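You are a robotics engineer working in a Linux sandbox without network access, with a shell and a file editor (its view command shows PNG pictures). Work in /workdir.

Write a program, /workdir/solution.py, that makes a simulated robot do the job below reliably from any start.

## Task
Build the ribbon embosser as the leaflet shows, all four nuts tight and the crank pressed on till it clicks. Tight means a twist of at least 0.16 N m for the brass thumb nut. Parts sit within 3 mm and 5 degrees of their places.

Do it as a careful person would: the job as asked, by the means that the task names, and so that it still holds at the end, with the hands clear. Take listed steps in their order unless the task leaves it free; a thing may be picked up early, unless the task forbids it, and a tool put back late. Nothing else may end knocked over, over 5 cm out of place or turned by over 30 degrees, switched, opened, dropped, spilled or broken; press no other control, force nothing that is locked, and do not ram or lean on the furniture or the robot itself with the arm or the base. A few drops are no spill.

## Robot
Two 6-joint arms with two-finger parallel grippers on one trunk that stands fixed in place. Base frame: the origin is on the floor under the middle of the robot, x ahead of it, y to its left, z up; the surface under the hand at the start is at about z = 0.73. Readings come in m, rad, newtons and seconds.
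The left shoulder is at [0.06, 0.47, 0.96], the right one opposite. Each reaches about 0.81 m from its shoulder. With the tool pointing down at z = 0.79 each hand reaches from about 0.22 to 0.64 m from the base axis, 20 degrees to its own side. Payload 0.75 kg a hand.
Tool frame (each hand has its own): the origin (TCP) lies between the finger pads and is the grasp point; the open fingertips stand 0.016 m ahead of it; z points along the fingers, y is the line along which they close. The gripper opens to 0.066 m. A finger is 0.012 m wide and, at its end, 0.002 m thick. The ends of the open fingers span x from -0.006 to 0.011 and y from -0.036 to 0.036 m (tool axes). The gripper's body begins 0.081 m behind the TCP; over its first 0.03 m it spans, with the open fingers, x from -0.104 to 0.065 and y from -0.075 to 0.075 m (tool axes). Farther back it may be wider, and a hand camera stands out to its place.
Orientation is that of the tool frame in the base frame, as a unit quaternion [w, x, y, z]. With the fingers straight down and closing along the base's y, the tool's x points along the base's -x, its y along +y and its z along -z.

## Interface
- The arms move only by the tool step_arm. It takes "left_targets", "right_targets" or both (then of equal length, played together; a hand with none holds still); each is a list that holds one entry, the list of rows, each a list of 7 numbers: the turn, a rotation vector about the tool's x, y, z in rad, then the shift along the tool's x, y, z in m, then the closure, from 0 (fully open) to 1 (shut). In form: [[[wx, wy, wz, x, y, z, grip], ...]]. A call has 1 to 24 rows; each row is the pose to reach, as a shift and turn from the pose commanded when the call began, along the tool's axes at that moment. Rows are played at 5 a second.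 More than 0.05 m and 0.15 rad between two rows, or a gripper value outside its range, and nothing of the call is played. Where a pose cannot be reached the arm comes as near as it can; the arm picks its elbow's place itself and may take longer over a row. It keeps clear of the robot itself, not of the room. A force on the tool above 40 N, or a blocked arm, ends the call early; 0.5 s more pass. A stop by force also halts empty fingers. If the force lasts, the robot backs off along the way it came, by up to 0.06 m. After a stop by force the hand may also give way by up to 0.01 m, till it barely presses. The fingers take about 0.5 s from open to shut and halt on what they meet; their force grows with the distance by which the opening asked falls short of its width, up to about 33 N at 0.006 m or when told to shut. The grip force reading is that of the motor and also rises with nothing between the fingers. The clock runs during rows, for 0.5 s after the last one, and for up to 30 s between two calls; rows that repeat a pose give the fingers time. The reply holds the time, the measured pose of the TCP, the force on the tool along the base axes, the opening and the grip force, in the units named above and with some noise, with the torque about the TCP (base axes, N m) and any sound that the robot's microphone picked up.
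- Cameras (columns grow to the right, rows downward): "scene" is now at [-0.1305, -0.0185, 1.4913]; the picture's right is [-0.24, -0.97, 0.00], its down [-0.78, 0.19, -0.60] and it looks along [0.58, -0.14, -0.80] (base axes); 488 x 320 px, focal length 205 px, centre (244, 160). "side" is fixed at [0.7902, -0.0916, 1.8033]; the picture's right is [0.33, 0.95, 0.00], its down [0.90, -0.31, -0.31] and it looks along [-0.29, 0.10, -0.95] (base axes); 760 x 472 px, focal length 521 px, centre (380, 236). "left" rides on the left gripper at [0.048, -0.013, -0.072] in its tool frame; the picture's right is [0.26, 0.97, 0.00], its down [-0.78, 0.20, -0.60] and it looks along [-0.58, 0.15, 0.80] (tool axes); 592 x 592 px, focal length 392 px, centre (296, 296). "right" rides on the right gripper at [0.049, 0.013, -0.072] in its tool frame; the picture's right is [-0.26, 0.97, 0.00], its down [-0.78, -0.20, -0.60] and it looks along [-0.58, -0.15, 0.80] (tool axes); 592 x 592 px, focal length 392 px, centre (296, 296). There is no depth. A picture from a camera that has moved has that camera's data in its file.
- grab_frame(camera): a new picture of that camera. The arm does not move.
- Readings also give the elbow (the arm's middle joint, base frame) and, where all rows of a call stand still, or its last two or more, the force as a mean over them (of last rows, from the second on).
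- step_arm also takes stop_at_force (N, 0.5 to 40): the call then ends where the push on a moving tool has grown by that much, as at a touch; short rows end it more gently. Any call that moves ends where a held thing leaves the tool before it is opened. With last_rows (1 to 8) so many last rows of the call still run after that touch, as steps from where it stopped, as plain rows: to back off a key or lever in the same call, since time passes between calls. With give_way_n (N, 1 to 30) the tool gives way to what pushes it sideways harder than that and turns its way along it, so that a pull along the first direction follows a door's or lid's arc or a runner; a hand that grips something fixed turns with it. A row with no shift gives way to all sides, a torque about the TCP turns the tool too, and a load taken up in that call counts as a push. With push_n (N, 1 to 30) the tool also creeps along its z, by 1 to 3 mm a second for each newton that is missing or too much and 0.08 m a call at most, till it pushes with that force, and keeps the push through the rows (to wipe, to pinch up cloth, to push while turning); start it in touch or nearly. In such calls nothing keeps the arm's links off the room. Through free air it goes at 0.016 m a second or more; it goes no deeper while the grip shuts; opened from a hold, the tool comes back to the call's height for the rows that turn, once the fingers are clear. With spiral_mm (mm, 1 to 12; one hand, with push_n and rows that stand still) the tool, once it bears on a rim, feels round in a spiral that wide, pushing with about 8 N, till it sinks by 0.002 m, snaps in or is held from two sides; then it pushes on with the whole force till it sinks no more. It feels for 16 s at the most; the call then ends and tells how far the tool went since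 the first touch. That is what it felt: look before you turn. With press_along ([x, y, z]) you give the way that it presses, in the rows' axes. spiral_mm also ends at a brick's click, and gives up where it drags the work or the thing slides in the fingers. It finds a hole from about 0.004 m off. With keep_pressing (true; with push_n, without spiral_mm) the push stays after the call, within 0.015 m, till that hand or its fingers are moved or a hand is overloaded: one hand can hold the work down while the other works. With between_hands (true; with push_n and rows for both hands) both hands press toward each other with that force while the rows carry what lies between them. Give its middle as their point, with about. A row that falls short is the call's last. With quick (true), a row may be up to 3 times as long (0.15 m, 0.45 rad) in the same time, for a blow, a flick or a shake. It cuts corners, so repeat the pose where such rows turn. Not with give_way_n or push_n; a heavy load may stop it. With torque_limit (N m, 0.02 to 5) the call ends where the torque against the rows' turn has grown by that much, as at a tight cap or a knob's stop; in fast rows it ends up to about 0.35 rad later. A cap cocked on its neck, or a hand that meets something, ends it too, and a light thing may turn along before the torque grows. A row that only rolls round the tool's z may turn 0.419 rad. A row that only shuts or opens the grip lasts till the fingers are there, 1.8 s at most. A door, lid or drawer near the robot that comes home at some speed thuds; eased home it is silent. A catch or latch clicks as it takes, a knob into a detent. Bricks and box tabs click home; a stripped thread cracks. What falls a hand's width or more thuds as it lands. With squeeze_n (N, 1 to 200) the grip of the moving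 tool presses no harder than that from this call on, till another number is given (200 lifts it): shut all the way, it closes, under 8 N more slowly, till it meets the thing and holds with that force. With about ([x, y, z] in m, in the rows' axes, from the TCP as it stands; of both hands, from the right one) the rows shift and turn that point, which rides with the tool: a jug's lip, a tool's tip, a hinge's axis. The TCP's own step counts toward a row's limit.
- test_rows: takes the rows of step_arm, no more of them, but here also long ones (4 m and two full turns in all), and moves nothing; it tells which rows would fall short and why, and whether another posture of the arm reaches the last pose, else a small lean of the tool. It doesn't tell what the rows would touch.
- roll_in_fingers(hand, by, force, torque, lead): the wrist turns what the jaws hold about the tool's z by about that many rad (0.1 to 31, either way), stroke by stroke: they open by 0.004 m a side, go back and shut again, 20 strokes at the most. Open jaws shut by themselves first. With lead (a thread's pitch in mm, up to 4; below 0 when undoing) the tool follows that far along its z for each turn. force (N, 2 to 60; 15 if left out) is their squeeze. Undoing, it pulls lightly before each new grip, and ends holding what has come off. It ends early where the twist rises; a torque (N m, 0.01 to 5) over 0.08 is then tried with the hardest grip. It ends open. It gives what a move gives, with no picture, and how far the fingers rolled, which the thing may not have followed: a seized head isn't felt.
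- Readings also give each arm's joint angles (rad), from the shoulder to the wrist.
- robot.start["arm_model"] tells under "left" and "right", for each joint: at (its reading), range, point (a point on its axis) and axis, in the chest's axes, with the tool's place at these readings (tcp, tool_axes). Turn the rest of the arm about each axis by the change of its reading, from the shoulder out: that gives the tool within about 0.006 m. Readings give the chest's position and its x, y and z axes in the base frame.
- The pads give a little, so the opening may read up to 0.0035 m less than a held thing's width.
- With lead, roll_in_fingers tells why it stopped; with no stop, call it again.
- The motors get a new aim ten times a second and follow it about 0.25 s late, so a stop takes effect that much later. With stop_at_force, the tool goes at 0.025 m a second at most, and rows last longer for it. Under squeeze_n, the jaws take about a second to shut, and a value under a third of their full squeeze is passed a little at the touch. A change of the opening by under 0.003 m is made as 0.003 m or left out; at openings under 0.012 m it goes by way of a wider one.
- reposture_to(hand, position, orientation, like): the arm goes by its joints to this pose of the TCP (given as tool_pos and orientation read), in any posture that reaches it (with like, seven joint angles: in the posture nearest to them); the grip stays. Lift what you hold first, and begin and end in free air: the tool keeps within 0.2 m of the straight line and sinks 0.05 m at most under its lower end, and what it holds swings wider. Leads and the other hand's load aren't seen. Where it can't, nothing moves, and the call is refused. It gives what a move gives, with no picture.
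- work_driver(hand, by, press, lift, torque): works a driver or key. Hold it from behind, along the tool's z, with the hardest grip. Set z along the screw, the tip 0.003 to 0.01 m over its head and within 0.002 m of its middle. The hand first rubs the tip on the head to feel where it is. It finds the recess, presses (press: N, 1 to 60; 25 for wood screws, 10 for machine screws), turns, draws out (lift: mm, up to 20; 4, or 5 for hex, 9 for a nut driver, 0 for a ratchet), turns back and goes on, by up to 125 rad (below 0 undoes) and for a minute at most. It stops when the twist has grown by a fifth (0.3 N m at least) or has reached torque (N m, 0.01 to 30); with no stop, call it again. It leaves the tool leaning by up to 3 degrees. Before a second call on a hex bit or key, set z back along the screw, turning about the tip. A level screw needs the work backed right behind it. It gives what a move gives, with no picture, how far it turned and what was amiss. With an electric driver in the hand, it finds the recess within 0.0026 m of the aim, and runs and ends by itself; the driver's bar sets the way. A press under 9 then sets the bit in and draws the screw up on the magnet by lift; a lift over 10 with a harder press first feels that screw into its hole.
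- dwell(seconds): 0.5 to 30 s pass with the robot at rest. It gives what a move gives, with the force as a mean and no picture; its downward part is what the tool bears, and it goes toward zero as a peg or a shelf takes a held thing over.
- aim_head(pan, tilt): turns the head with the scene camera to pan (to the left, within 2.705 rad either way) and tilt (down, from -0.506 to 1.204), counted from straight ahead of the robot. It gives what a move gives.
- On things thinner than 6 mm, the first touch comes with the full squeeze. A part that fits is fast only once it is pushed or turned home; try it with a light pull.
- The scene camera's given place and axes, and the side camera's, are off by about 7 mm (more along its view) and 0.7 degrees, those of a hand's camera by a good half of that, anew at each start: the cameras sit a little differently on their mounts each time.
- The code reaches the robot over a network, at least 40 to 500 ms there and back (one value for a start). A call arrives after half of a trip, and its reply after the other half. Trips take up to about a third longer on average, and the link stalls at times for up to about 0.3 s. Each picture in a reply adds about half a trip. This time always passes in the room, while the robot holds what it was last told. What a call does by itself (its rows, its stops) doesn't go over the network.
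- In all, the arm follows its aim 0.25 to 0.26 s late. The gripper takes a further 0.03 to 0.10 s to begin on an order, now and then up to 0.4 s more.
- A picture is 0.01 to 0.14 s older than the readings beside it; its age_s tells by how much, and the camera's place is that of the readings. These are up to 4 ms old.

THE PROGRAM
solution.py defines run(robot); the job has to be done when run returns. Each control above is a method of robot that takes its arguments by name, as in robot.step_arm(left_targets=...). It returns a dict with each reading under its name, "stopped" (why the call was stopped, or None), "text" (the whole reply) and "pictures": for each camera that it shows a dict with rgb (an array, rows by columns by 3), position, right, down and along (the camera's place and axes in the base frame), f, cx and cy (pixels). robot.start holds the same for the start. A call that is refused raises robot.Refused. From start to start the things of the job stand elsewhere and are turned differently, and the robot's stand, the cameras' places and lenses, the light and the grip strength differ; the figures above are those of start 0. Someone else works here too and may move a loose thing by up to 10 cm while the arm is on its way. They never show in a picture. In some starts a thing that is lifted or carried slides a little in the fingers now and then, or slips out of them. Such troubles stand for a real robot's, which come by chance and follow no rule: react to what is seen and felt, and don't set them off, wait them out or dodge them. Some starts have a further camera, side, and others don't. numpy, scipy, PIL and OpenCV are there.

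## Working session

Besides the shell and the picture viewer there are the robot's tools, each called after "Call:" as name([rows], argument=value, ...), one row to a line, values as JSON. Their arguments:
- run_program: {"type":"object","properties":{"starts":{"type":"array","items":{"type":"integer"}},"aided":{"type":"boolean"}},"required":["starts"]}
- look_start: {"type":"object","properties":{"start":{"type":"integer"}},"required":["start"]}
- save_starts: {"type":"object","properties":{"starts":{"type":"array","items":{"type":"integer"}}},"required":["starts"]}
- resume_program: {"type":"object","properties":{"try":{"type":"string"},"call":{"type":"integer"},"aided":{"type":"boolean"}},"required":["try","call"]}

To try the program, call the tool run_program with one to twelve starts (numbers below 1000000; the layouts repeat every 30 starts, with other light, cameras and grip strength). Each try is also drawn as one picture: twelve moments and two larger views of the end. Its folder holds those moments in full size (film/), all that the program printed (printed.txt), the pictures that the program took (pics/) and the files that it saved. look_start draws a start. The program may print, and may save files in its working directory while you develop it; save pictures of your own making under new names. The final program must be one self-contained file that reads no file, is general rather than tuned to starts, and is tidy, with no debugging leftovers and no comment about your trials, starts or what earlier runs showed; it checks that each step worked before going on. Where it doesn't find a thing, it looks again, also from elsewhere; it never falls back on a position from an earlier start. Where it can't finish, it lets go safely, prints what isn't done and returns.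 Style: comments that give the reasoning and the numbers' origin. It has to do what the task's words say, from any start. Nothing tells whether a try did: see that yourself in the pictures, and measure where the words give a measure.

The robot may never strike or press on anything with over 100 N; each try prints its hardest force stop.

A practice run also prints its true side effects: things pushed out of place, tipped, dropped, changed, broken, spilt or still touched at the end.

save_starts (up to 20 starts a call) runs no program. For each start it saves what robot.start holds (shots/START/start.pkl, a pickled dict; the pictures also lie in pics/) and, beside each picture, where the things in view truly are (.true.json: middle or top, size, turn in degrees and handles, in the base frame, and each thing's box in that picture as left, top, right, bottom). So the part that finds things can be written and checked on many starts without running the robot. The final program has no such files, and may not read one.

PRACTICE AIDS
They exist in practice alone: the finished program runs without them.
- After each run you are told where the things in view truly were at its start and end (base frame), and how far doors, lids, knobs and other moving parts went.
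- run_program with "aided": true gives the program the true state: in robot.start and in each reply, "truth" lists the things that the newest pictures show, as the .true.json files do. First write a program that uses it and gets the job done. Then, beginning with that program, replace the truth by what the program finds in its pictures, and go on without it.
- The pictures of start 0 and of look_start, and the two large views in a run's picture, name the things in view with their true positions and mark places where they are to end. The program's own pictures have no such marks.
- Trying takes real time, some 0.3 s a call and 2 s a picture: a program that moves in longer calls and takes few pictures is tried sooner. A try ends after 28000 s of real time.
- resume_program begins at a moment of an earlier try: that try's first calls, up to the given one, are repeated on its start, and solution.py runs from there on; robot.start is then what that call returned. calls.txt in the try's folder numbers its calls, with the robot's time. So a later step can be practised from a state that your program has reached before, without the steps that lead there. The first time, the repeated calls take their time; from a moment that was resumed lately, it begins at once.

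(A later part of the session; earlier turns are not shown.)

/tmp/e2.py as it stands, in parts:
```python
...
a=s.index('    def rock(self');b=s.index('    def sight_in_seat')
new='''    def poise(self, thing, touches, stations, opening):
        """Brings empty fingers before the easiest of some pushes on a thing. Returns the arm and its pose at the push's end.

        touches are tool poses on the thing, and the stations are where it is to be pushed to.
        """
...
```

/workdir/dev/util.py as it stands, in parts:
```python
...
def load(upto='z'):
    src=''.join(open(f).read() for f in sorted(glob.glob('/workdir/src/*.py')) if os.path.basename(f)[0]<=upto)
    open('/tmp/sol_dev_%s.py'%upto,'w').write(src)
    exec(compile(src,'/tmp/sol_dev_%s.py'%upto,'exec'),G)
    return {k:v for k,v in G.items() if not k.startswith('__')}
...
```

```bash
cd /workdir && cat src/z_run.py && cat dev/hooks.py dev/tail_b.py dev/tail_f.py
```

```text
# ---------------------------------------------------------------- the job

ATTEMPTS = 7


class Builder(Cranker):
    def nearer_arm(self, seat):
        return self.arms[int(seat.pose[1, 3] <= 0)]

    def put_in(self, seat, attempt):
        """Fetches a part and lets go of it in its seat. Returns the arm that sees it best, and how high it may have stuck."""
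        goals = seat.stations(self.frame)
        for goal in goals:              # so that a plan that has failed isn't followed over and over
            goal.cost += 0.2 * attempt * self.dice.random()
        arm, station, T = self.fetch(seat.kind, goals)
        home = pose(-station.drop * seat.axis) @ inv(self.frame) @ T
        self.arms[1].clicked = False
        try:
            if seat.kind is SPRING:
                self.start_on_peg(arm, seat, home, station.drop)
            elif seat.kind is TRAY:
                self.plant(arm, seat, home, station.drop)
            else:
                self.insert(arm, seat, home, station.drop)
            if seat.kind is CRANK:
                self.wind_down(arm)
        except Trouble:
            if arm.width > EMPTY:       # back out, the way it came
                now, axis = arm.pose @ arm.held[1], self.frame[:3, :3] @ seat.axis
                self.bring(arm, pose((station.way - (now - T)[:3, 3]) @ axis * axis) @ now, free=False)
            raise
        self.let_go(arm)
        return self.other(arm) if seat.kind is TRAY else arm, station.drop + 8 * MM

    def finish(self, seat, arm, highest):
        """Does what is left to do for a part that is in its seat, and makes sure that it is home."""
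        thing = self.busy_with
        if seat.kind is NUT:
            self.screw_down(thing, seat)
            return
        if seat.kind is CRANK:
            arm = self.arms[1]
            self.press_on(arm, thing, seat)
        if seat.kind is SPRING:
            arm = self.tamp(thing, seat)
        T = self.inspect(arm, thing, seat, highest)
        for _ in range(3):
            if seat.kind in (TRAY, SPRING) and T is not None and not seat.takes(T):
                thing.pose = self.frame @ T
                arm = self.rock(thing, seat) if seat.kind is TRAY else self.tamp(thing, seat, firmly=True)
                T = self.inspect(arm, thing, seat, highest)
        if T is None or not seat.takes(T):
            raise Trouble("the %s isn't seen home" % seat.name)
        thing.seat = seat.pose

    def recover(self, seat):
        """After a mishap: empties the hands and finds the part again. True if it can be finished where it is."""
        self.empty_hands()
        arm, thing, near = self.nearer_arm(seat), self.busy_with, None
        self.follow_mat(arm)
        if thing is not None:
            thing.seat, thing.way_out, thing.votes, near = None, None, 0, thing.middle
            if np.linalg.norm((near - apply(self.frame, seat.pose[:3, 3]))[:2]) < 40 * MM:
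                T = self.inspect(arm, thing, seat, seat.depth)
                if T is not None:
                    thing.pose = self.frame @ T
                    if seat.takes(T) or seat.kind in (SPRING, NUT, TRAY, CRANK):
                        return True
                    thing.way_out = (seat.depth + HOVER - (T - seat.pose)[:3, 3] @ seat.axis) * seat.axis
                    return False
            if thing.middle[2] > self.frame[2, 3] + thing.kind.radius:
                self.things.remove(thing)       # it has fallen
        self.busy_with = None
        self.survey(near)
        return False

    def fill(self, seat):
        """Fits one part, and starts over from what it then sees whenever something goes wrong."""
        for attempt in range(ATTEMPTS):
            try:
                if attempt and self.recover(seat):
                    self.finish(seat, self.nearer_arm(seat), seat.depth / 2)
                else:
                    if self.frame_in_doubt:
                        self.follow_mat(min(self.arms, key=self.is_parked))
                    self.finish(seat, *self.put_in(seat, attempt))
                self.busy_with = None
                return
            except (Trouble, self.robot.Refused) as trouble:
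                print("%s: %s" % (seat.name, trouble))
        raise Trouble("the %s can't be fitted" % seat.name)


def run(robot):
    builder, left = Builder(robot), list(SEATS)
    try:
        builder.get_ready()
        builder.survey()
        while left:
            builder.fill(left[0])
            del left[0]
    except (Trouble, robot.Refused) as trouble:
        print("Stopped, for %s. Not done: %s." % (trouble, ", ".join(seat.name for seat in left)))
    for _ in range(0 if builder.frame is None else 3):      # without the frame, nothing has been touched
        with contextlib.suppress(Trouble, robot.Refused):
            builder.empty_hands()
            break
    if not left:
        print("The embosser is built.")

# ---- development hooks
import pickle,time,sys
np.set_printoptions(precision=2,suppress=True,linewidth=200)
_LOG=open('log.txt','w');_B=[None]
def log(*a): print('%d'%CALLS[0],*a,file=_LOG,flush=True)
CALLS=[0]
class Counting:
    def __init__(s,r): s.r=r;s.start=r.start;s.Refused=r.Refused;s.last=r.start;s.truth=r.start.get('truth')
    def __getattr__(s,n):
        f=getattr(s.r,n)
        def g(**k):
            r=f(**k);CALLS[0]+=1
            if 'clock' in r and 'left_tool_pos' in r: s.last=r
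            if r.get('truth'): s.truth=r['truth']
            t=r.get('text','')
            extra=[l for l in t.split('\n') if l and "joints allow a turn" not in l and "stops so far" not in l and not l.startswith(('clock','left_','right_','chest','head','picture'))]
            if (extra or r.get('stopped')) and n!='grab_frame': log('  TEXT',n,r.get('stopped'),extra)
            return r
        return g
def snapshot(b):
    K={id(v):k for k,v in globals().items() if isinstance(v,Kind)}
    return dict(frame=b.frame,things=[dict(t.__dict__,kind=K[id(t.kind)],views=[],guesses=[]) for t in b.things],
        arms=[{k:(v if k!='held' or v is None else (b.things.index(v[0]),v[1])) for k,v in a.__dict__.items() if k not in('robot','reply','last_view')} for a in b.arms],
        sightings=[(b.arms.index(s[0]),)+s[1:] for s in b.sightings],extra={k:v for k,v in b.__dict__.items() if k not in('frame','things','arms','sightings','robot','busy_with')})
def restore(b,d):
    b.frame=d['frame'];b.things=[];b.__dict__.update(d['extra'])
    for t in d['things']:
        k=globals()[t['kind']];n=Thing(k,None);n.__dict__.update(t,kind=k,setbacks=n.setbacks);b.things.append(n)
    for a,s in zip(b.arms,d['arms']):
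        a.__dict__.update(s);a.origin=s.get('origin',a.command)
        if a.held: a.held=(b.things[a.held[0]],a.held[1])
    b.sightings=[(b.arms[s[0]],)+s[1:] for s in d['sightings']]
_look=Arm.look
def look(s):
    v=_look(s);b=_B[0]
    pickle.dump(dict(pic=dict(rgb=cv2.imencode('.png',v.rgb.astype(np.uint8))[1],f=v.f,cx=v.centre[0]+.5,cy=v.centre[1]+.5,position=v.given[:3,3],right=v.given[:3,0],down=v.given[:3,1],along=v.given[:3,2]),call=CALLS[0],side=s.side,camera=v.camera,given=v.given,q=v.q,width=s.width,tool=s.pose,truth=s.robot.truth,state=snapshot(b)),open('view%04d.pkl'%CALLS[0],'wb'))
    return v
Arm.look=look
_find=find
def find(view,solid,guess,prior,*a,**k):
    f=_find(view,solid,guess,prior,*a,**k);e=f.pose@inv(guess)
    if sys._getframe(2).f_code.co_name!='sight_in_seat' or sys._getframe(1).f_code.co_name=='frame_as_seen': log('  find %s score %.2f n %d shift %s turn %s'%(sys._getframe(1).f_code.co_name,f.score,f.count,(f.pose[:3,3]-guess[:3,3])*1e3,to_twist(e)[:3]/DEG))
    return f
_grip=Arm.grip
def grip(s,o,**k):
    _grip(s,o,**k)
    if o==0 and sys._getframe(1).f_code.co_name!='tighten': log('  grip width %.1f force %.1f'%(s.width*1e3,s.reply[s.side+'_finger_force']),'miss',s.pose[:3,:3].T@(s.tool(s.aim)[:3,3]-s.pose[:3,3])*1e3,'lean %.0f'%(np.arccos(-s.pose[2,2])/DEG))
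Arm.grip=grip
def tr(b,name):
    return [(t['centre'],t['yaw'],t['tilt']) for t in b.robot.truth if name in t['name']]
def wrench(a): return np.r_[a.reply[a.side+'_contact_force']],np.r_[a.reply[a.side+'_wrist_torque']]
_play=Arm.play;_DUMP=open('plays.pkl','wb')
def play(s,c,**k):
    r=False
    try: _play(s,c,**k);r=True
    finally: pickle.dump(dict(call=CALLS[0],side=s.side,command=s.command,aim=s.aim,q=s.q,push=s.push,wrench=np.r_[wrench(s)],width=s.width,held=s.held is not None,ok=r),_DUMP);_DUMP.flush()
    if sys._getframe(2).f_code.co_name in('screw_down','tighten','wind_down') and s.opening==0: log('   st',apply(inv(_B[0].frame)@s.pose,TIP)*1e3,'w %.1f tw %.2f d %.0f'%(s.width*1e3,twist(s),(s.command-s.q)[5]*1e3))
Arm.play=play

def wrap(cls,name,fn):
    old=getattr(cls,name)
    def new(*a,**k):
        r=old(*a,**k);fn(r,*a,**k);return r
    setattr(cls,name,new)
def held_at(b,a):
    P=inv(b.frame)@a.pose@a.held[1];return P[:3,3]*1e3
wrap(Handler,'bring',lambda r,b,a,T,step=0,free=True: free or log('   bring',held_at(b,a),'miss',r*1e3,wrench(a)[0]))
wrap(Arm,'press',lambda r,a,T,f,*t: log('   press',np.round(f,1),'tip',apply(inv(_B[0].frame)@a.pose,TIP)*1e3,'w %.1f'%(a.width*1e3),*wrench(a)))
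def _chosen(r,b,kind,goals):
    t,a,n,sy,st=r;log('PLAN',kind.name,apply(inv(b.frame),t.middle)*1e3,a.side,'grip',n,'goal %d'%goals.index(st) if st in goals else apply(inv(b.frame),st.pose[:3,3])*1e3)
wrap(Handler,'choose',_chosen)
wrap(Handler,'fetch',lambda r,b,k,g: log('FETCHED goal',g.index(r[1]),'drop',r[1].drop*1e3,'q',r[0].joints(r[2]@inv(r[0].held[1]))))
def _sis(f,b,a,v,t,seat,hi):
    home=seat.pose
    e=f.pose@inv(home);log(' HOME? %.2f n %d'%(f.score,f.count),(apply(f.pose,t.kind.middle)-apply(home,t.kind.middle))*1e3,to_twist(e)[:3]/DEG)
wrap(Fitter,"sight_in_seat",_sis)
wrap(NutRunner,'gauge',lambda r,b,*a: log(' GAUGE %.1f'%(r[0]*1e3),r[1]*1e3,[(t['centre'],t['yaw']) for t in (b.robot.truth or []) if 'nut' in t['name'] and np.linalg.norm(t['centre']-apply(b.frame,a[2].pose[:3,3]))<0.025]))
_bs=best_stroke
def best_stroke(*a):
    r=_bs(*a);log('STROKE',r[0].side,'lean %.0f arc %d'%(np.arccos(-r[1][0][2,2])/DEG,7.5*len(r[1])-7.5),r[0].joints(r[1][[0,-1]]).ravel());return r
def _surv(r,b,near=None): log('SURVEY',len(b.things),[(t.kind.name[:7],*(apply(inv(b.frame),t.middle)*1e3).round().astype(int).tolist(),round(float(t.votes))) for t in b.loose() if near is None or np.linalg.norm((t.middle-near)[:2])<0.13])
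wrap(Surveyor,'survey',_surv)
wrap(Surveyor,'follow_mat',lambda r,b,*a: log('MAT',b.frame[:3,3]*1e3,b.frame_in_doubt))
wrap(Fitter,'poise',lambda r,b,t,*a: log('POISE',t.kind.name,r[0].side,r[1][:3,2]))
wrap(Handler,'sidestep',lambda r,b,a: r and log('SIDESTEP',r*1e3))
_T=Trouble.__init__
def _ti(s,m): Exception.__init__(s,m);log('TROUBLE',m)
Trouble.__init__=_ti
wrap(Fitter,'watch',lambda T,b,w,a,seat: log(' WATCH',(T[:3,3]-seat.pose[:3,3])*1e3,'lean',np.arcsin(T[:2,2])/DEG,'yaw %.1f'%(np.arcsin(T[0,1])/DEG)))

KT={'white lower bearing':WHITE,'black middle bearing':BLACK,'blue upper bearing':BLUE,'red buffer spring':SPRING,'bridge bar':BAR,'feed table':TRAY,'black plain roller':PLAIN,'brass pattern roller':BRASS,'brass thumb nut':NUT}
def from_truth(b,tr):
    c=[t for t in tr if t['name']=='black plain roller']
    for t in tr:
        k=KT.get(t['name'])
        if k is None: continue
        c=np.array(t['centre']);yaw=t['yaw']*DEG+(np.pi/2 if k in(WHITE,BLACK,BLUE,TRAY,BAR) else 0)
        T=pose(c) if k is PLAIN else pose(c+[0,.011,0]) if k is BRASS else pose([c[0],c[1],t['foot_top_z'][0]])@turn(yaw*Z)
        n=Thing(k,T)
        if all(np.linalg.norm(o.middle-n.middle)>0.012 for o in b.things): b.things.append(n)
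def save(b,name): pickle.dump(snapshot(b),open('state_%s_%d.pkl'%(name,CALLS[0]),'wb'));log('SAVED',name,CALLS[0])
def begin(robot,cls):
    c=Counting(robot)
    if 'left' in robot.start.get('pictures',{}) and 'right' in robot.start['pictures'] and robot.start.get('clock',9)<1:
        b=_B[0]=cls(c);return b,False
    c.start=pickle.load(open('/workdir/shots/24/start.pkl','rb'));b=_B[0]=cls(c)
    f=open('/workdir/dev/resume.txt').read().strip()
    restore(b,pickle.load(open(f,'rb')));CALLS[0]=int(f.split('_')[-1][:-4]);return b,True
def attempt(b,seat):
    try: b.fill(seat);log('DONE',seat.name,'t %.0f'%b.robot.last['clock']);return True
    except Trouble as e:
        print('FAILED',e);log('FAILED',seat.name)
        with contextlib.suppress(Trouble,b.robot.Refused): b.empty_hands()
        b.busy_with=None
    finally: save(b,'job')
def run(robot):
    b,resumed=begin(robot,Builder)
    b.get_ready();log('READY',b.frame[:3,3]*1e3,*(a.errors[:6]/DEG for a in b.arms));b.survey();save(b,'surveyed')
    fails=0
    for seat in SEATS:
        if not attempt(b,seat):
            fails+=1
            break
    b.empty_hands()
```

Call:
run_program(starts=[361,372])

```text
start 361: the program ran to its end; ended at 3140 s after 788 calls; force stops 0; side effects: none; picture: runs/042_start361/film.png
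truly, at the start (base frame, m): white lower bearing middle [0.576, 0.233, 0.741], turned 36.0 degrees; black middle bearing middle [0.403, -0.152, 0.756], turned -153.0 degrees; blue upper bearing middle [0.446, -0.093, 0.752], turned 115.0 degrees; red buffer spring middle [0.452, -0.003, 0.749], turned -173.0 degrees; bridge bar middle [0.394, -0.353, 0.744], turned 142.0 degrees; feed table middle [0.652, -0.292, 0.764], turned -178.0 degrees; white lower bearing middle [0.358, 0.003, 0.746], turned 84.0 degrees; black middle bearing middle [0.357, 0.133, 0.756], turned 11.0 degrees; blue upper bearing middle [0.35, 0.064, 0.752], turned 0.0 degrees; red buffer spring middle [0.488, -0.311, 0.749], turned 34.0 degrees; bridge bar middle [0.35, -0.174, 0.744], turned 4.0 degrees; feed table middle [0.65, -0.474, 0.755], turned -155.0 degrees; black plain roller middle [0.551, 0.112, 0.756], turned 0.0 degrees; brass pattern roller middle [0.636, 0.101, 0.756], turned 0.0 degrees; brass thumb nut middle [0.565, -0.404, 0.745], turned -22.0 degrees; brass thumb nut middle [0.583, -0.22, 0.745], turned 174.0 degrees
truly, at the end (base frame, m): white lower bearing middle [0.576, 0.233, 0.741], turned 36.0 degrees; black middle bearing middle [0.403, -0.152, 0.756], turned -153.0 degrees; blue upper bearing middle [0.446, -0.093, 0.752], turned 115.0 degrees; red buffer spring middle [0.452, -0.003, 0.749], turned -173.0 degrees; bridge bar middle [0.394, -0.353, 0.744], turned 142.0 degrees; feed table middle [0.652, -0.292, 0.764], turned -178.0 degrees; white lower bearing middle [0.557, -0.038, 0.772], turned 89.0 degrees; black middle bearing middle [0.357, 0.133, 0.756], turned 11.0 degrees; blue upper bearing middle [0.35, 0.064, 0.752], turned 0.0 degrees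; bridge bar middle [0.35, -0.174, 0.744], turned 4.0 degrees; feed table middle [0.65, -0.474, 0.755], turned -155.0 degrees; black plain roller middle [0.551, 0.112, 0.756], turned 0.0 degrees; brass pattern roller middle [0.636, 0.101, 0.756], turned 0.0 degrees; brass thumb nut middle [0.565, -0.404, 0.745], turned -22.0 degrees; brass thumb nut middle [0.583, -0.22, 0.745], turned 174.0 degrees; brass thumb nut middle [0.378, -0.239, 0.745], turned 175.0 degrees
left white bearing: the white lower bearing is no longer where it was
right white bearing: no white lower bearing is to be had
right white bearing: no white lower bearing is to be had
right white bearing: no white lower bearing is to be had
right white bearing: no white lower bearing is to be had
right white bearing: no white lower bearing is to be had
right white bearing: no white lower bearing is to be had
right white bearing: no white lower bearing is to be had
Stopped, for the right white bearing can't be fitted. Not done: right white bearing, black roller, left black bearing, right black bearing, brass roller, left blue bearing, right blue bearing, left spring, right spring, left bridge bar, right bridge bar, far left nut, near left nut, far right nut, near right nut, far feed table, near feed table, crank.

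start 372: the program ran to its end; ended at 2767 s after 1188 calls; force stops 0; side effects: none; picture: runs/042_start372/film.png
truly, at the start (base frame, m): white lower bearing middle [0.41, 0.05, 0.746], turned 38.0 degrees; black middle bearing middle [0.505, 0.065, 0.756], turned -105.0 degrees; blue upper bearing middle [0.38, -0.098, 0.752], turned -94.0 degrees; red buffer spring middle [0.35, 0.001, 0.749], turned 35.0 degrees; bridge bar middle [0.415, -0.355, 0.744], turned -111.0 degrees; feed table middle [0.642, -0.493, 0.755], turned -175.0 degrees; white lower bearing middle [0.484, 0.202, 0.746], turned -120.0 degrees; black middle bearing middle [0.422, -0.021, 0.756], turned -34.0 degrees; blue upper bearing middle [0.406, 0.13, 0.752], turned 116.0 degrees; red buffer spring middle [0.35, -0.172, 0.749], turned 171.0 degrees; bridge bar middle [0.37, -0.213, 0.744], turned 97.0 degrees; feed table middle [0.636, -0.316, 0.764], turned -177.0 degrees; black plain roller middle [0.551, 0.112, 0.756], turned 0.0 degrees; brass pattern roller middle [0.636, 0.101, 0.756], turned 0.0 degrees; brass thumb nut middle [0.497, -0.262, 0.745], turned 89.0 degrees; brass thumb nut middle [0.451, -0.071, 0.745], turned 43.0 degrees
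truly, at the end (base frame, m): white lower bearing middle [0.557, -0.037, 0.772], turned -89.0 degrees; black middle bearing middle [0.558, -0.161, 0.796], turned -90.0 degrees; blue upper bearing middle [0.557, -0.037, 0.826], turned -89.0 degrees; red buffer spring middle [0.558, -0.161, 0.838], turned -112.0 degrees; bridge bar middle [0.558, -0.037, 0.853], turned -89.0 degrees; feed table middle [0.512, -0.1, 0.776], turned -89.0 degrees; white lower bearing middle [0.559, -0.161, 0.772], turned 90.0 degrees; black middle bearing middle [0.557, -0.037, 0.796], turned -89.0 degrees; blue upper bearing middle [0.558, -0.161, 0.826], turned 90.0 degrees; red buffer spring middle [0.557, -0.037, 0.838], turned 59.0 degrees; bridge bar middle [0.559, -0.161, 0.853], turned -89.0 degrees; feed table middle [0.604, -0.099, 0.776], turned -89.0 degrees; black plain roller middle [0.558, -0.098, 0.778], turned -179.0 degrees; brass pattern roller middle [0.558, -0.109, 0.812], turned 0.0 degrees; brass thumb nut middle [0.533, -0.038, 0.865], turned 92.0 degrees; brass thumb nut middle [0.583, -0.161, 0.865], turned -70.0 degrees
left bridge bar: the bridge bar is no longer where it was
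The embosser is built.
```

```bash
cd /workdir && cp solution.py /tmp/solution_042.py && ls runs/042_start361 runs/042_start361/pics | head -40; ls runs/042_start361/pics | wc -l; head -80 runs/042_start361/calls.txt | cut -c1-150
```

```text
runs/042_start361:
calls.txt
film
film.png
pics
printed.txt
solution.py

runs/042_start361/pics:
000_left.json
000_left.png
000_right.json
000_right.png
000_scene.json
000_scene.png
000_side.json
000_side.png
005_scene.json
005_scene.png
008_left.json
008_left.png
010_left.json
010_left.png
012_left.json
012_left.png
015_left.json
015_left.png
017_left.json
017_left.png
020_left.json
020_left.png
022_left.json
022_left.png
025_left.json
025_left.png
028_left.json
028_left.png
032_right.json
032_right.png
035_right.json
690
1 2.0 s reposture_to
2 3.8 s reposture_to
3 5.3 s aim_head
4 5.7 s grab_frame
5 11.2 s step_arm
6 11.6 s grab_frame
7 13.1 s step_arm
8 13.5 s grab_frame
9 15.3 s step_arm
10 15.7 s grab_frame
11 17.6 s step_arm
12 18.0 s grab_frame
13 20.0 s step_arm
14 20.4 s grab_frame
15 24.4 s step_arm
16 24.8 s grab_frame
17 28.3 s step_arm
18 28.7 s grab_frame
19 33.5 s step_arm
20 33.9 s grab_frame
21 38.7 s step_arm
22 39.1 s grab_frame
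23 45.2 s step_arm
24 49.4 s step_arm
25 49.8 s grab_frame
26 51.3 s step_arm
27 51.7 s grab_frame
28 53.5 s step_arm
29 53.9 s grab_frame
30 55.8 s step_arm
31 56.1 s grab_frame
32 58.2 s step_arm
33 58.6 s grab_frame
34 62.4 s step_arm
35 62.8 s grab_frame
36 67.2 s step_arm
37 67.6 s grab_frame
38 72.8 s step_arm
39 73.2 s grab_frame
40 79.8 s step_arm
41 81.1 s step_arm
42 81.5 s grab_frame
43 85.5 s step_arm
44 85.9 s grab_frame
45 93.8 s step_arm
46 94.2 s grab_frame
47 102.5 s step_arm
48 102.9 s grab_frame
49 109.3 s step_arm
50 109.7 s grab_frame
51 118.0 s step_arm
52 120.7 s step_arm
53 121.1 s grab_frame
54 127.0 s step_arm
55 127.4 s grab_frame
56 136.6 s step_arm
57 136.9 s grab_frame
58 147.2 s step_arm
59 152.1 s step_arm
60 152.5 s grab_frame
61 160.2 s step_arm
62 160.6 s grab_frame
63 169.5 s step_arm
64 169.9 s grab_frame
65 176.9 s step_arm
66 177.3 s grab_frame
67 185.4 s step_arm
68 185.8 s grab_frame
69 194.1 s step_arm
70 194.4 s grab_frame
71 201.6 s step_arm
72 202.0 s grab_frame
73 210.1 s step_arm
74 210.5 s grab_frame
75 217.6 s step_arm
76 218.0 s grab_frame
77 225.5 s step_arm
78 225.8 s grab_frame
79 233.4 s step_arm
80 233.8 s grab_frame
```

View /workdir/runs/042_start361/film.png

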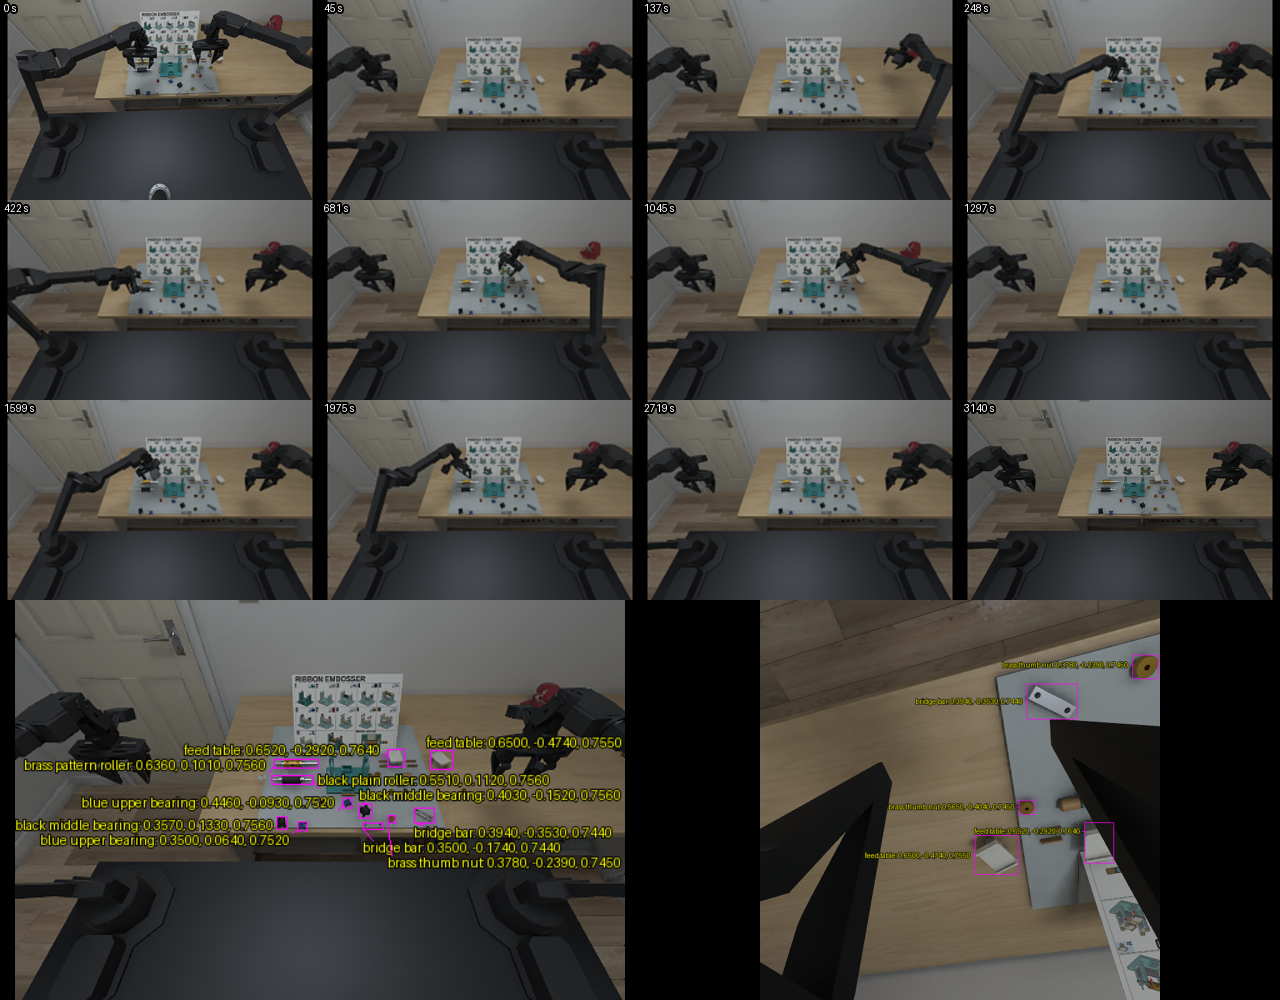

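```bash
cd /workdir && cat src/j_survey.py
```

```text
# ---------------------------------------------------------------- finding the loose parts

# Places to look at, in the frame's coordinates: the mat and a hand's width beside it, less frame and leaflet.
CELLS = np.array([(x, y, 0) for x in range(MAT[0], 200, 20) for y in range(MAT[2] - 100, MAT[3] + 101, 20)
                  if (abs(x) > 75 or abs(y) > 90) and (x < 145 or abs(y) > 215)]) * MM


def well_seen(view, cameras, points, blocked):
    """Which points cameras like this view's see steeply, from near, and well inside the unblocked picture."""
    margin = cv2.distanceTransform(np.pad(1 - blocked[1:-1, 1:-1], 1).astype(np.uint8), cv2.DIST_L2, 3)
    rays = points - cameras[:, None, :3, 3]
    p, distance = rays @ cameras[:, :3, :3], np.linalg.norm(rays, axis=-1)
    return ((sample(margin, view.project(p)) * p[..., 2] / view.f > 22 * MM) & (distance < 0.38)
            & (-rays[..., 2] > np.sin(48 * DEG) * distance))


def ground(points):
    """The height of the mat or the table under points; all in the frame's coordinates."""
    x, y = points[..., 0] / MM, points[..., 1] / MM
    return np.where((x > MAT[0] - 5) & (y > MAT[2]) & (y < MAT[3]), MAT_TOP, TABLE_TOP) * MM


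def at_edge(frame, kind, T):
    """Whether a part there may lean on a side edge of the mat."""
    return -4 * MM < abs(apply(inv(frame) @ T, kind.middle)[1]) - MAT[3] * MM < kind.radius + 4 * MM


def lying_prior(frame, kind, T, shift, angle):
    """How far a lying part may be from a pose: it keeps its tilt unless it leans on the mat's edge."""
    edge = at_edge(frame, kind, T)
    return spread(T, np.array([1, 1, 1 if edge else 0.5]) * shift, np.array([1 if edge else 0.08, 0.3 if edge else 0.08, 1]) * angle,
                  frame[:3, :3])


def paints(view, frame):
    """Masks of the kit's colours.

    They are told by the logarithms of a pixel's colour over the mat's, which light and colour cast
    leave alone. In red over green and green over blue the table reads (0.17, 0.24), brass
    (0.25, 0.8), blue (-0.25, -0.45) and red (1, 0); black is at least 0.65 darker than the mat.
    """
    logs = np.log(cv2.blur(view.rgb, (3, 3)) + 4)
    uv = view.pixel(apply(frame, CELLS[np.abs(CELLS[:, 1]) < (MAT[3] - 15) * MM]))
    uv = uv[sample(view.free, uv) > 0.99]
    logs -= np.median(sample(logs, uv), 0) if len(uv) > 8 else np.median(logs[view.free > 0], 0)
    light, red, yellow = logs[..., 1], logs[..., 0] - logs[..., 1], logs[..., 1] - logs[..., 2]
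    grey = (np.abs(red) < 0.11) & (np.abs(yellow) < 0.15)
    return {"pale": grey & (light > -0.7), "black": grey & (light < -0.62), "red": red > 0.6,
            "blue": (yellow < -0.22) & (red < -0.1), "brass": (yellow > 0.55) & (red < 0.5),
            "teal": (red < -0.3) & (yellow > -0.15)}


class Search:
    """Finds the loose parts in a picture: those with a telling colour first, then the pale ones."""

    def __init__(self, view, frame, fixed, known):
        self.view, self.frame, self.fixed, self.found = view, frame, fixed, []
        self.paints, self.open = paints(view, frame), view.free > 0
        for solid, T in fixed:
            self.rule_out(solid, T)
        self.in_sight = self.open.astype(np.float32)
        for thing in known:         # what is plainly still there needn't be searched for
            if self.sight(thing.kind, thing.pose) > 0.9 and not at_edge(frame, thing.kind, thing.pose):
                fit = self.fitted(thing.kind, thing.pose)
                if fit.merit > 2.2:
                    self.accept([fit])
        v, u = np.indices(view.free.shape, np.float32)
        places = apply(inv(frame), view.on_level(np.stack([u, v], -1), frame[2, 3]))[..., :2] / MM
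        x, y = places[..., 0], np.abs(places[..., 1])
        self.area = (x > MAT[0] - 12) & (x < 230) & (y < MAT[3] + 130) & ((x < 143) | (y > 218))
        for paint, kinds in (("red", [SPRING]), ("blue", [BLUE]), ("teal", [CRANK]), ("brass", [BRASS, NUT]), ("black", [PLAIN, BLACK])):
            self.explain(self.paints[paint], kinds)
        # A pale part shows by edges that no colour accounts for, or by being grey beside the mat.
        pale = cv2.erode(self.paints["pale"].astype(np.uint8), np.ones((7, 7))) > 0
        slope = np.linalg.norm(np.r_["-1", view.dx, view.dy], axis=2)
        sharp = slope - cv2.morphologyEx(slope, cv2.MORPH_OPEN, np.ones((7, 7)))        # unlike a shadow's rim
        edges = (sharp > 3.5 * view.grain) & (np.abs(y - MAT[3]) > 7)
        self.explain(pale & (edges | (y > MAT[3] + 7)), [TRAY, BAR, WHITE], gaps=11)
        view.edge_maps.clear()

    def rule_out(self, solid, T):
        self.open &= cv2.dilate(self.view.cover(solid, T), np.ones((7, 7))) == 0

    def accept(self, fits):
        """Takes the first of the fits for true, and those of its kind that come near it for its rivals."""
        best = fits[0]
        best.rivals = [fit.pose for fit in fits[:4] if fit.kind is best.kind and fit.score > 0.75 * best.score]
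        self.found.append(best)
        self.rule_out(best.kind.solid, best.pose)

    def sight(self, kind, T):
        """The share of a part there that is in the picture and not behind the fingers or the frame."""
        return sample(self.in_sight, self.view.pixel(apply(T, kind.points))).mean()

    def explain(self, signs, kinds, gaps=5):
        """Fits parts of these kinds to the patches of a mask, the densest first, till none is left."""
        signs = signs & self.area
        for _ in range(14):
            patches = cv2.morphologyEx((signs & self.open).astype(np.uint8), cv2.MORPH_CLOSE, np.ones((gaps, gaps)))
            seed = cv2.minMaxLoc(cv2.blur(patches.astype(np.float32), (31, 31)) * patches)[3]
            scale = self.view.f * MM / apply(inv(self.view.camera), self.view.on_level(seed, self.frame[2, 3]))[2]
            labels = cv2.connectedComponents(patches & cv2.circle(np.zeros_like(patches), seed, int(abs(60 * scale)), 1, -1))[1]
            patch = (labels == labels[seed[::-1]]) & (labels > 0)
            area = patch.sum() / scale ** 2         # in square mm
            if area < 50:
                return
            centre = np.argwhere(patch).mean(0)[::-1]
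            fits = sorted((fit for kind in kinds if area > min(0.25 * kind.least_area, 250)
                           for fit in self.candidates(kind, patch, centre, scale)), key=lambda fit: -fit.merit)
            before = (patch & self.open).sum()
            if fits and fits[0].merit > 0.3:
                self.accept(fits)
            if (patch & self.open).sum() > 0.95 * before:
                signs &= ~patch

    def laid(self, kind, axes, pixel, tilted):
        """The pose of a part so turned, in the frame's axes, that rests with its middle at a pixel."""
        T, height = self.frame @ pose(axes=axes), kind.radius / 2
        for _ in range(3):
            T[:3, 3] = self.view.on_level(pixel, self.frame[2, 3] + height) - T[:3, :3] @ kind.middle
            points = apply(inv(self.frame) @ T, np.r_[kind.middle[None], kind.solid.corners, kind.solid.points[::3]])
            height += ((ground(points) if tilted else ground(points[0])) - points[:, 2]).max()
        return T

    def candidates(self, kind, patch, centre, scale):
        """Fits from the best few of all ways to lie, each shifted over the patch."""
        view, maps = self.view, self.view.edge_map(4)
        grow = 2 * int(scale * (28 if kind is TRAY else 20 if kind is CRANK else 9)) + 1       # how far its middle may be from a patch
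        spots = np.argwhere(cv2.dilate(patch.astype(np.uint8), np.ones((grow, grow)))[::3, ::3])[:, ::-1] * 3
        place = apply(inv(self.frame), view.on_level(centre, self.frame[2, 3]))
        tilts = (0, 15, 27) if abs(abs(place[1]) - (MAT[3] + 12) * MM) < 35 * MM and kind.radius < 40 * MM else (0,)
        steps = int(np.ceil(kind.radius / MM * scale * 30 * DEG / 7))       # seven pixels apart at the rim
        ways = []
        for tilt, axes in itertools.product(tilts, kind.lyings):
            lean = turn(-np.sign(place[1]) * tilt * DEG * X)[:3, :3]
            T = self.laid(kind, lean @ axes, centre, tilt)
            points, tangents = view.edges(kind.solid, T, pitch=max(3, kind.radius / (8 * MM)))
            if len(points) < 15:
                continue
            best = 0.0, None, None
            for yaw in ((np.arange(steps) + 0.5) / steps - 0.5) * 30 * DEG:
                turned_axes = lean @ turn(yaw * Z)[:3, :3] @ axes
                U = pose(apply(T, kind.middle), self.frame[:3, :3] @ turned_axes) @ pose(-kind.middle)
                uv = view.pixel(apply(U, points))
                way = view.pixel(apply(U, points + tangents * 0.1 * MM)) - uv
                direction = np.round(np.arctan2(way[:, 0], -way[:, 1]) * 8 / np.pi).astype(np.int32) % 8
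                u, v = (np.clip((uv[:, k] - centre[k]).round().astype(np.int32) + spots[:, k, None].astype(np.int32), 0, size - 1)
                        for k, size in ((0, maps.shape[2]), (1, maps.shape[1])))
                merit = maps.take((direction * maps.shape[1] + v) * maps.shape[2] + u).sum(1) / (len(points) + 15)
                if merit.max() > best[0]:
                    best = merit.max(), turned_axes, spots[merit.argmax()]
            if best[0]:
                ways.append((*best, tilt))
        for _, axes, spot, tilt in sorted(ways, key=lambda way: -way[0])[:3 + 2 * len(tilts)]:
            yield self.fitted(kind, self.laid(kind, axes, spot.astype(float), tilt))

    def fitted(self, kind, T):
        """A fit with its merit, which is positive if enough edges agree that are its own, and the colour too."""
        view = self.view
        fit = Fit([view], kind.solid, T, lying_prior(self.frame, kind, T, 3 * MM, 6 * DEG), self.fixed, reach=5, pitch=2.5, worth=60)
        covered = (view.cover(kind.solid, fit.pose) > 0) & (self.in_sight > 0)
        rim = cv2.erode(covered.astype(np.uint8), np.ones((3, 3))) != covered
        colour = (covered & ~rim & self.paints[kind.paint] & self.open).sum() / max(1, (covered & ~rim).sum())
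        own = (rim & self.open).sum() / max(1, rim.sum())
        fit.kind, fit.sight = kind, self.sight(kind, fit.pose)
        x, y, _ = apply(inv(self.frame) @ fit.pose, kind.middle) / MM
        agreement = (fit.score + fit.weakest) / 2 * min(1, colour / kind.painted) * min(1, own / 0.92)
        fit.merit = (agreement - (0.36 if kind.paint == "pale" else 0.26)) * np.sqrt(fit.count) * (fit.sight > 0.4 and (x < 150 or abs(y) > 208))
        return fit


class Surveyor(Bench):
    def overlook(self, arm, need):
        """Takes the picture that shows most of the cells in need of a look, and lessens their need.

        Returns None where little is to be gained.
        """
        cells, view = apply(self.frame, CELLS), arm.last_view
        swivel, lean, roll, height = self.dice.uniform([-1, 0, -2.5, 0.17], [1, 0.7, 2.5, 0.23], (2500, 4)).T
        places = cells[self.dice.choice(len(cells), len(roll), p=need / need.sum())] + np.outer(height, Z)
        tools = spins(2, arm.bearing(places) + swivel) @ spins(1, -lean) @ DOWN @ spins(2, roll)
        tools[:, :3, 3] = places - np.c_[((tools @ arm.mount)[:, :2, 2] * height[:, None]), np.zeros(len(roll))]
        q = arm.joints(tools)
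        good = (strain(q) < 0.7) & self.relief().clear(tools, finger_points(FULL_OPENING)[::4], 2)
        if not good.any():
            return None
        q, cameras = q[good], tools[good] @ arm.mount
        gain = well_seen(view, cameras, cells, view.cover(fingers(FULL_OPENING), view.hand[1])) @ need
        best = np.argmax(gain * (1 - 0.03 * np.abs(q - arm.q).sum(1)))
        if gain[best] < 12:
            return None
        arm.opening = FULL_OPENING
        self.travel(arm, q[best])
        view = arm.look()
        need[well_seen(view, view.camera[None], cells, np.maximum(1 - view.free, view.cover(FRAME, self.frame)))[0]] *= 0.1
        return view

    def loose(self, kind=None):
        return [t for t in self.things if t.seat is None and kind in (None, t.kind)
                and not any(arm.held and arm.held[0] is t for arm in self.arms)]

    def follow_mat(self, arm, view=None):
        """The mat slides under a hard push, with all that is on it; the frame shows how far it has."""
        view = view or self.look_at(arm, apply(self.frame, 0.08 * Z), 0.27, 60 * DEG)
        prior = spread(self.frame, np.array([6, 6, 0.3]) * MM, np.array([0.05, 0.05, 1.5]) * DEG)
        fit = find(view, FRAME, self.frame, prior, self.in_the_way(arm), worth=200)
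        self.frame_in_doubt = fit.score < 0.36 or fit.count < 120
        distance, angle = apart(self.frame, fit.pose)
        if not self.frame_in_doubt and distance + 0.07 * angle > 2 * MM:        # more than the calibration's error
            for thing in self.loose():
                if ground(apply(inv(self.frame), thing.middle)) > TABLE_TOP * MM:
                    thing.pose = fit.pose @ inv(self.frame) @ thing.pose
            self.frame = fit.pose

    def take_in(self, view):
        """Lets a picture vote on which parts lie where."""
        fixed = [(FRAME, self.frame)] + self.built()
        search, confirmed = Search(view, self.frame, fixed, self.loose()), []
        for fit in search.found:
            middle = apply(fit.pose, fit.kind.middle)
            same = [t for t in self.loose(fit.kind) if np.linalg.norm(t.middle - middle) < max(14 * MM, 0.5 * fit.kind.radius)]
            confirmed += same
            if fit.sight > 0.75:
                thing = same[0] if same else Thing(fit.kind, fit.pose)
                if not same:
                    self.things.append(thing)
                    confirmed.append(thing)
                if fit.merit > max((merit for merit, _ in thing.guesses), default=0):
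                    thing.pose = fit.pose
                thing.votes += fit.merit
                thing.guesses += [(fit.merit * 0.8 ** k, T) for k, T in enumerate(fit.rivals)]
        for thing in self.loose():
            sight = search.sight(thing.kind, thing.pose) * (np.linalg.norm(thing.middle - view.camera[:3, 3]) < 0.4)
            if sight > 0.7:
                thing.views.append(view.cut_out(apply(thing.pose, thing.kind.points)))
            if sight > 0.95 and thing not in confirmed:
                thing.votes -= 1.5

    def neighbours(self, thing, frame=None):
        """What may hide a part of this thing; shifted along with the frame if that is seen elsewhere."""
        near = [(solid, T) for solid, T in self.placed([thing]) + [(FRAME, self.frame)]
                if np.linalg.norm(apply(T, solid.corners).mean(0) - thing.middle) < 0.14]
        return near if frame is None else [(solid, frame @ inv(self.frame) @ T) for solid, T in near]

    def take_stock(self):
        """Keeps as many of each kind as the kit has, and gives each the pose that suits all its pictures best."""
        for kind in KINDS:
            wanted = kind.count - sum(t.kind is kind for t in self.things) + len(self.loose(kind))
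            ranked = sorted(self.loose(kind), key=lambda t: -t.votes)
            self.things = [t for t in self.things if t not in ranked or (t in ranked[:wanted] and t.votes > 1)]
        for thing in self.loose():
            if thing.guesses and thing.views:
                kind, guesses = thing.kind, []
                for _, T in sorted(thing.guesses, key=lambda guess: -guess[0]):
                    if all(apart(kind.nearest(T, U), U)[1] > 9 * DEG for U in guesses):
                        guesses.append(T)
                fits = [Fit(thing.views[-5:], kind.solid, T, lying_prior(self.frame, kind, T, 4 * MM, 10 * DEG),
                            self.neighbours(thing), reach=7, worth=60) for T in guesses[:6]]
                thing.pose = max(fits, key=lambda fit: fit.score).pose

    def survey(self, near=None):
        """Looks round a place, or else over the whole bench, until every part of the kit is accounted for."""
        for thing in self.loose():
            thing.votes = min(thing.votes, 3)
        for attempt in range(3):
            wanted = np.ones(len(CELLS), bool)
            if near is not None and attempt == 0:
                wanted = np.linalg.norm((apply(self.frame, CELLS) - near)[:, :2], axis=1) < 0.13
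            for arm in sorted(self.arms, key=self.is_parked):
                need = np.where(wanted & (CELLS[:, 1] * arm.sign > -0.01), 1, 1e-6)
                for _ in range(7):
                    view = self.overlook(arm, need)
                    if view is None:
                        break
                    self.take_in(view)
                # How a part leans on the mat's edge shows only when it is seen from a second side.
                for thing in self.loose():
                    if thing.guesses and thing.votes > 1 and at_edge(self.frame, thing.kind, thing.pose) and thing.middle[1] * arm.sign > 0:
                        with contextlib.suppress(Trouble):
                            self.take_in(self.look_at(arm, thing.middle, 0.17, 45 * DEG, self.dice.uniform(-0.5, 0.5)))
            self.take_stock()
            if len(self.things) == sum(kind.count for kind in KINDS):
                break
        for thing in self.things:
            thing.views, thing.guesses = [], []
```

```bash
cd /workdir && cat > /tmp/v.py <<'E'
import json,glob,sys,numpy as np,cv2
run=sys.argv[1];P=np.array(eval(sys.argv[2]));lo,hi=int(sys.argv[3]),int(sys.argv[4])
t=[]
for f in sorted(glob.glob('runs/%s/pics/*.json'%run)):
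    n=int(f.split('/')[-1].split('_')[0])
    if not lo<=n<=hi or 'scene' in f or 'side' in f: continue
    d=json.load(open(f));r=P-np.array(d['position']);z=r@d['along']
    if z<=0: continue
    u,v=d['cx']+d['f']*(r@d['right'])/z,d['cy']+d['f']*(r@d['down'])/z
    if 0<u<592 and 0<v<592 and z<0.42:
        im=cv2.imread(f[:-5]+'.png');im=cv2.copyMakeBorder(im,100,100,100,100,0)
        c=im[int(v):int(v)+200,int(u):int(u)+200].copy();c=cv2.resize(c,(260,260));cv2.putText(c,f.split('/')[-1][:-5]+' %.2f'%z,(3,14),0,.5,(0,255,255));t.append(c)
t=t[:20]
while len(t)%5:t.append(t[0]*0)
cv2.imwrite('/tmp/a.png',np.vstack([np.hstack(t[i:i+5]) for i in range(0,len(t),5)]))
E
python3 /tmp/v.py 042_start361 "[0.576,0.233,0.741]" 0 260; cp /tmp/v.py dev/spot.py; cat src/e_kit.py | head -150
```

```text
# ---------------------------------------------------------------- the kit
# Sizes in mm, fitted to close pictures. Every part's own axes are those of the frame when it is in
# its seat: x along the ribbon's way, y along the rollers, z up.

POST_Y, POST_TOP, STUD_X, STUD_TOP, SLOT_FLOOR = 62.0, 107.8, 24.0, 131.1, 24.9
BASE_TOP, SOCKET_X, SOCKET_FLOOR, SOCKET_TOP = 10.7, 46.1, 12.6, 24.1
MAT_TOP, TABLE_TOP = -0.6, -9.6         # in the frame's own coordinates
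MAT = (-210, 320, -319, 319)            # its least and greatest x and y
NEAR_CRADLE = pose(np.array([-7, 211.5, 16.2]) * MM)      # four pegs on the mat, between which the black roller comes


def frame_pieces():
    yield block(65.3, 81.6, 0, BASE_TOP, bevel=1.5)
    for j in (-1, 1):
        yield block(10, 8, BASE_TOP, SLOT_FLOOR, (0, j * POST_Y))
        yield skin([[(j * SOCKET_X + a * x, b * y, z) for a, b in ((1, 1), (-1, 1), (-1, -1), (1, -1))]
                    for x, y, z in ((10.7, 16.2, BASE_TOP), (16, 20.1, BASE_TOP),
                                    (16, 20.1, SOCKET_TOP), (10.7, 16.2, SOCKET_TOP))], closed=True)
        for i in (-1, 1):
            yield block(10.95, 8, BASE_TOP, POST_TOP, (i * 20.95, j * POST_Y), bevel=2)
            yield turned([(0, POST_TOP), (2.85, POST_TOP), (2.85, STUD_TOP - 1.5), (1.65, STUD_TOP), (0, STUD_TOP)],
                         (i * STUD_X, j * POST_Y), sides=12)


def bearing_pieces(height, upper_groove, lower_groove):
    """A block between two flanges that straddle the posts, with half-round grooves for the shafts."""
    a = np.linspace(np.pi, 0, 9)
    depth = np.r_[0, 5.4 * np.sin(a), 0]
    return [slab(np.r_[-half, 5.4 * np.cos(a), half], depth * lower_groove, height - depth * upper_groove, y0, y1)
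            for half, y0, y1 in ((14, -11.7, -8.66), (9.5, -8.66, 8.66), (14, 8.66, 11.7))]


def tube(bore, radius, height, sunk=1.2):
    """A ring, its bore countersunk at both ends."""
    return turned([(bore + sunk, 0), (radius, 0), (radius, height), (bore + sunk, height), (bore, height - sunk), (bore, sunk)])


def roller_piece(right_end):
    return along_y(turned([(0, -right_end), (4.95, -right_end), (4.95, -47), (9, -47), (9, -34.8), (16.8, -34.8),
                           (16.8, 34.8), (9, 34.8), (9, 47), (4.95, 47), (4.95, 76.5), (0, 76.5)]))


def crank_pieces():
    """Hub, arm and handle; the bore opens to +y and the arm points along x."""
    a = np.linspace(0, np.pi / 2, 7)
    half = 10.7 * np.r_[np.sin(a), np.cos(a)]
    return [along_y(tube(5, 11, 18.3)), slab(np.r_[-10.7 * np.cos(a), 42 + 10.7 * np.sin(a)], -half, half, -5.4, 0),
            along_y(turned([(0, -39), (8.5, -39), (11, -36.5), (11, -6.4), (0, -6.4)])) + [42, 0, 0]]


def pinches(tips, closing, width, ahead, degrees, bite=0.0, cost=0.0, firm=True):
    """Grips as (tool pose, width, cost, firm), with the fingertips bite mm beyond a point.

    The fingers point along ahead, turned round the closing line by each of the angles. A grip that
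    isn't firm will do to move a part, but not to seat it.
    """
    for angle, y in itertools.product(degrees, (closing, -closing)):
        z = apply(turn(angle * DEG * closing), ahead)
        yield pose((np.array(tips) + bite * z) * MM, np.c_[np.cross(y, z), y, z]) @ pose(-TIP), width * MM, cost, firm


def table_grips():
    """A feed table is gripped by a rail, for the frame is in the way of any grip across it."""
    # From the side: one finger lies over the rail, its tip nearly on the plate, the other under the plate's edge.
    # The line between the rail's corners leans by 23 degrees; a grip that is pitched far beyond that rolls it over.
    for pitch, x, angle in itertools.product(np.array([28, 34, 40]) * DEG, (-22, -11, 0, 11, 22),
                                             (-45, -30, -22, -19, -16, -13, -7, 0, 7, 13, 16, 19, 22, 30, 45)):
        ahead, closing = np.array([0, np.cos(pitch), -np.sin(pitch)]), np.array([0, np.sin(pitch), np.cos(pitch)])
        beyond = min(5.5 / np.sin(pitch + TAPER) - 4.9 * abs(np.sin(angle * DEG)), 8)     # past the rail's inner edge
        width = np.array([0, 4.6, 11]) @ closing
        if x * angle >= 0 or abs(x) < 20 or abs(angle) < 25:
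            yield pinches(np.array([x, -31.4, 48.4]) - width / 2 * closing + beyond * ahead, closing, width, ahead, [angle],
                          cost=0.3 + abs(angle) / 80 + abs(x) / 60 + abs(pitch - 37 * DEG))
    # From above by the rail's two faces, or right across; and, for one that has tipped, by the plate or the foot.
    for x, angle in itertools.product((-15, 0, 15), range(-60, 61, 15)):
        yield pinches((x, 33.7, 43.2 + 4.9 * abs(np.sin(angle * DEG))), Y, 4.6, -Z, [angle], cost=0.8 + abs(angle) / 120, firm=False)
    yield pinches((0, 0, 40), X, 48, -Z, range(-75, 76, 15), 4, cost=0.2, firm=False)
    yield pinches((17, 0, 39.9), Z, 5, -X, range(-45, 46, 15), cost=0.6, firm=False)
    yield pinches((0, 0, 15), X, 20, Z, range(-60, 61, 15), cost=0.4)
    yield pinches((0, 0, 15), Y, 30, Z, range(-75, 76, 15), cost=0.4)


def half_turns(axis, centre=(0, 0, 0)):
    return np.array([np.eye(4), turn(np.pi * axis, np.array(centre) * MM)])


def combined(first, second):
    return (first[:, None] @ second).reshape(-1, 4, 4)


class Kind:
    """A sort of part: its shape, the turns that leave it looking the same, how it rests and is gripped."""

    def __init__(self, name, count, paint, painted, pieces, symmetries, grips, holes=(), weight=0.0):
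        """painted is the share of its picture that can be counted on to show its paint; weight is in N."""
        self.name, self.count, self.paint, self.painted, self.weight = name, count, paint, painted, weight
        self.solid, self.symmetries = Solid(pieces, holes), symmetries
        volumes = np.linalg.det(self.solid.triangles)
        self.middle = volumes @ self.solid.triangles.sum(1) / 4 / volumes.sum()
        self.radius = np.linalg.norm(self.solid.corners - self.middle, axis=1).max()
        self.points = thinned(self.solid.points, 6 * MM)
        kept, known = [], np.zeros((0, 4, 4))
        for grip in itertools.chain(*grips):        # one grip stands for all that the symmetries make of it
            clear = cdist(apply(grip[0], BODY_POINTS), self.points).min() > 12 * MM
            if clear and not (np.abs(known - grip[0]).max((1, 2)) < 1e-4).any():
                kept.append(grip)
                known = np.r_[known, symmetries @ grip[0]]
        poses, self.widths, self.grip_costs, self.firm = (np.array(column) for column in zip(*kept))
        self.grips = symmetries @ poses[:, None]    # by grip and symmetry
        self.rests = list(self._rests())
        self.least_area = painted * min(ConvexHull(apply(T, self.solid.corners)[:, :2]).volume for T in self.rests) / MM ** 2
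        self.lyings = []                            # its axes in each rest, every 30 degrees, without look-alikes
        for T in combined(spins(2, np.arange(0, 360, 30) * DEG), np.array(self.rests)):
            if not any(((T @ symmetries)[:, :3, :3] * axes).sum((1, 2)).max() > 2.98 for axes in self.lyings):
                self.lyings.append(T[:3, :3])

    def _rests(self):
        """The poses in which it lies on the plane z = 0, with its middle over the origin."""
        planes, known = ConvexHull(self.solid.corners).equations, np.zeros((0, 3))
        depths = -(planes[:, :3] @ self.middle + planes[:, 3])
        for k in np.argsort(planes[:, 2]):          # upright first
            down = planes[k, :3]
            stable = (planes[:, :3] @ (self.middle + depths[k] * down) + planes[:, 3]).max() < 0.01 * MM
            if stable and depths[k] < 2.5 * depths.min() and not (known @ down > np.cos(12 * DEG)).any():
                known = np.r_[known, self.symmetries[:, :3, :3] @ down]
                yield pose(depths[k] * Z) @ turn(swing(-down, Z)) @ pose(-self.middle)

    def nearest(self, T, other):
        """Of the poses that look like T, the one turned most like the other."""
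        poses = T @ self.symmetries
        return poses[np.argmax((poses[:, :3, :3] * other[:3, :3]).sum((1, 2)))]


ROUND, COARSE = range(0, 360, 10), range(0, 360, 15)
SPINS = np.arange(24) * 15 * DEG


def bearing_grips(height, levels):
    """By the flat faces, which stay outside the posts, or by the ends of a flange, to stand it up."""
    return [*(pinches((0, 0, z), Y, 23.4, -Z, ROUND, cost=0.15 * k) for k, z in enumerate(levels)),
            pinches((0, 10.2, height / 2), X, 28, -Y, range(-60, 61, 10), 1, cost=0.5)]


def roller_grips():
    """Round the drum, the tips well past its middle so that it can't drop out."""
    return [pinches((0, y, 0), X, 33, -Z, [angle], bite, cost=abs(angle) / 60 + cost) for angle in range(-50, 51, 10)
            for y, bite, cost in ((0, 7, 0), (0, 3.5, 0.4), (15, 3.5, 0.8))]
```

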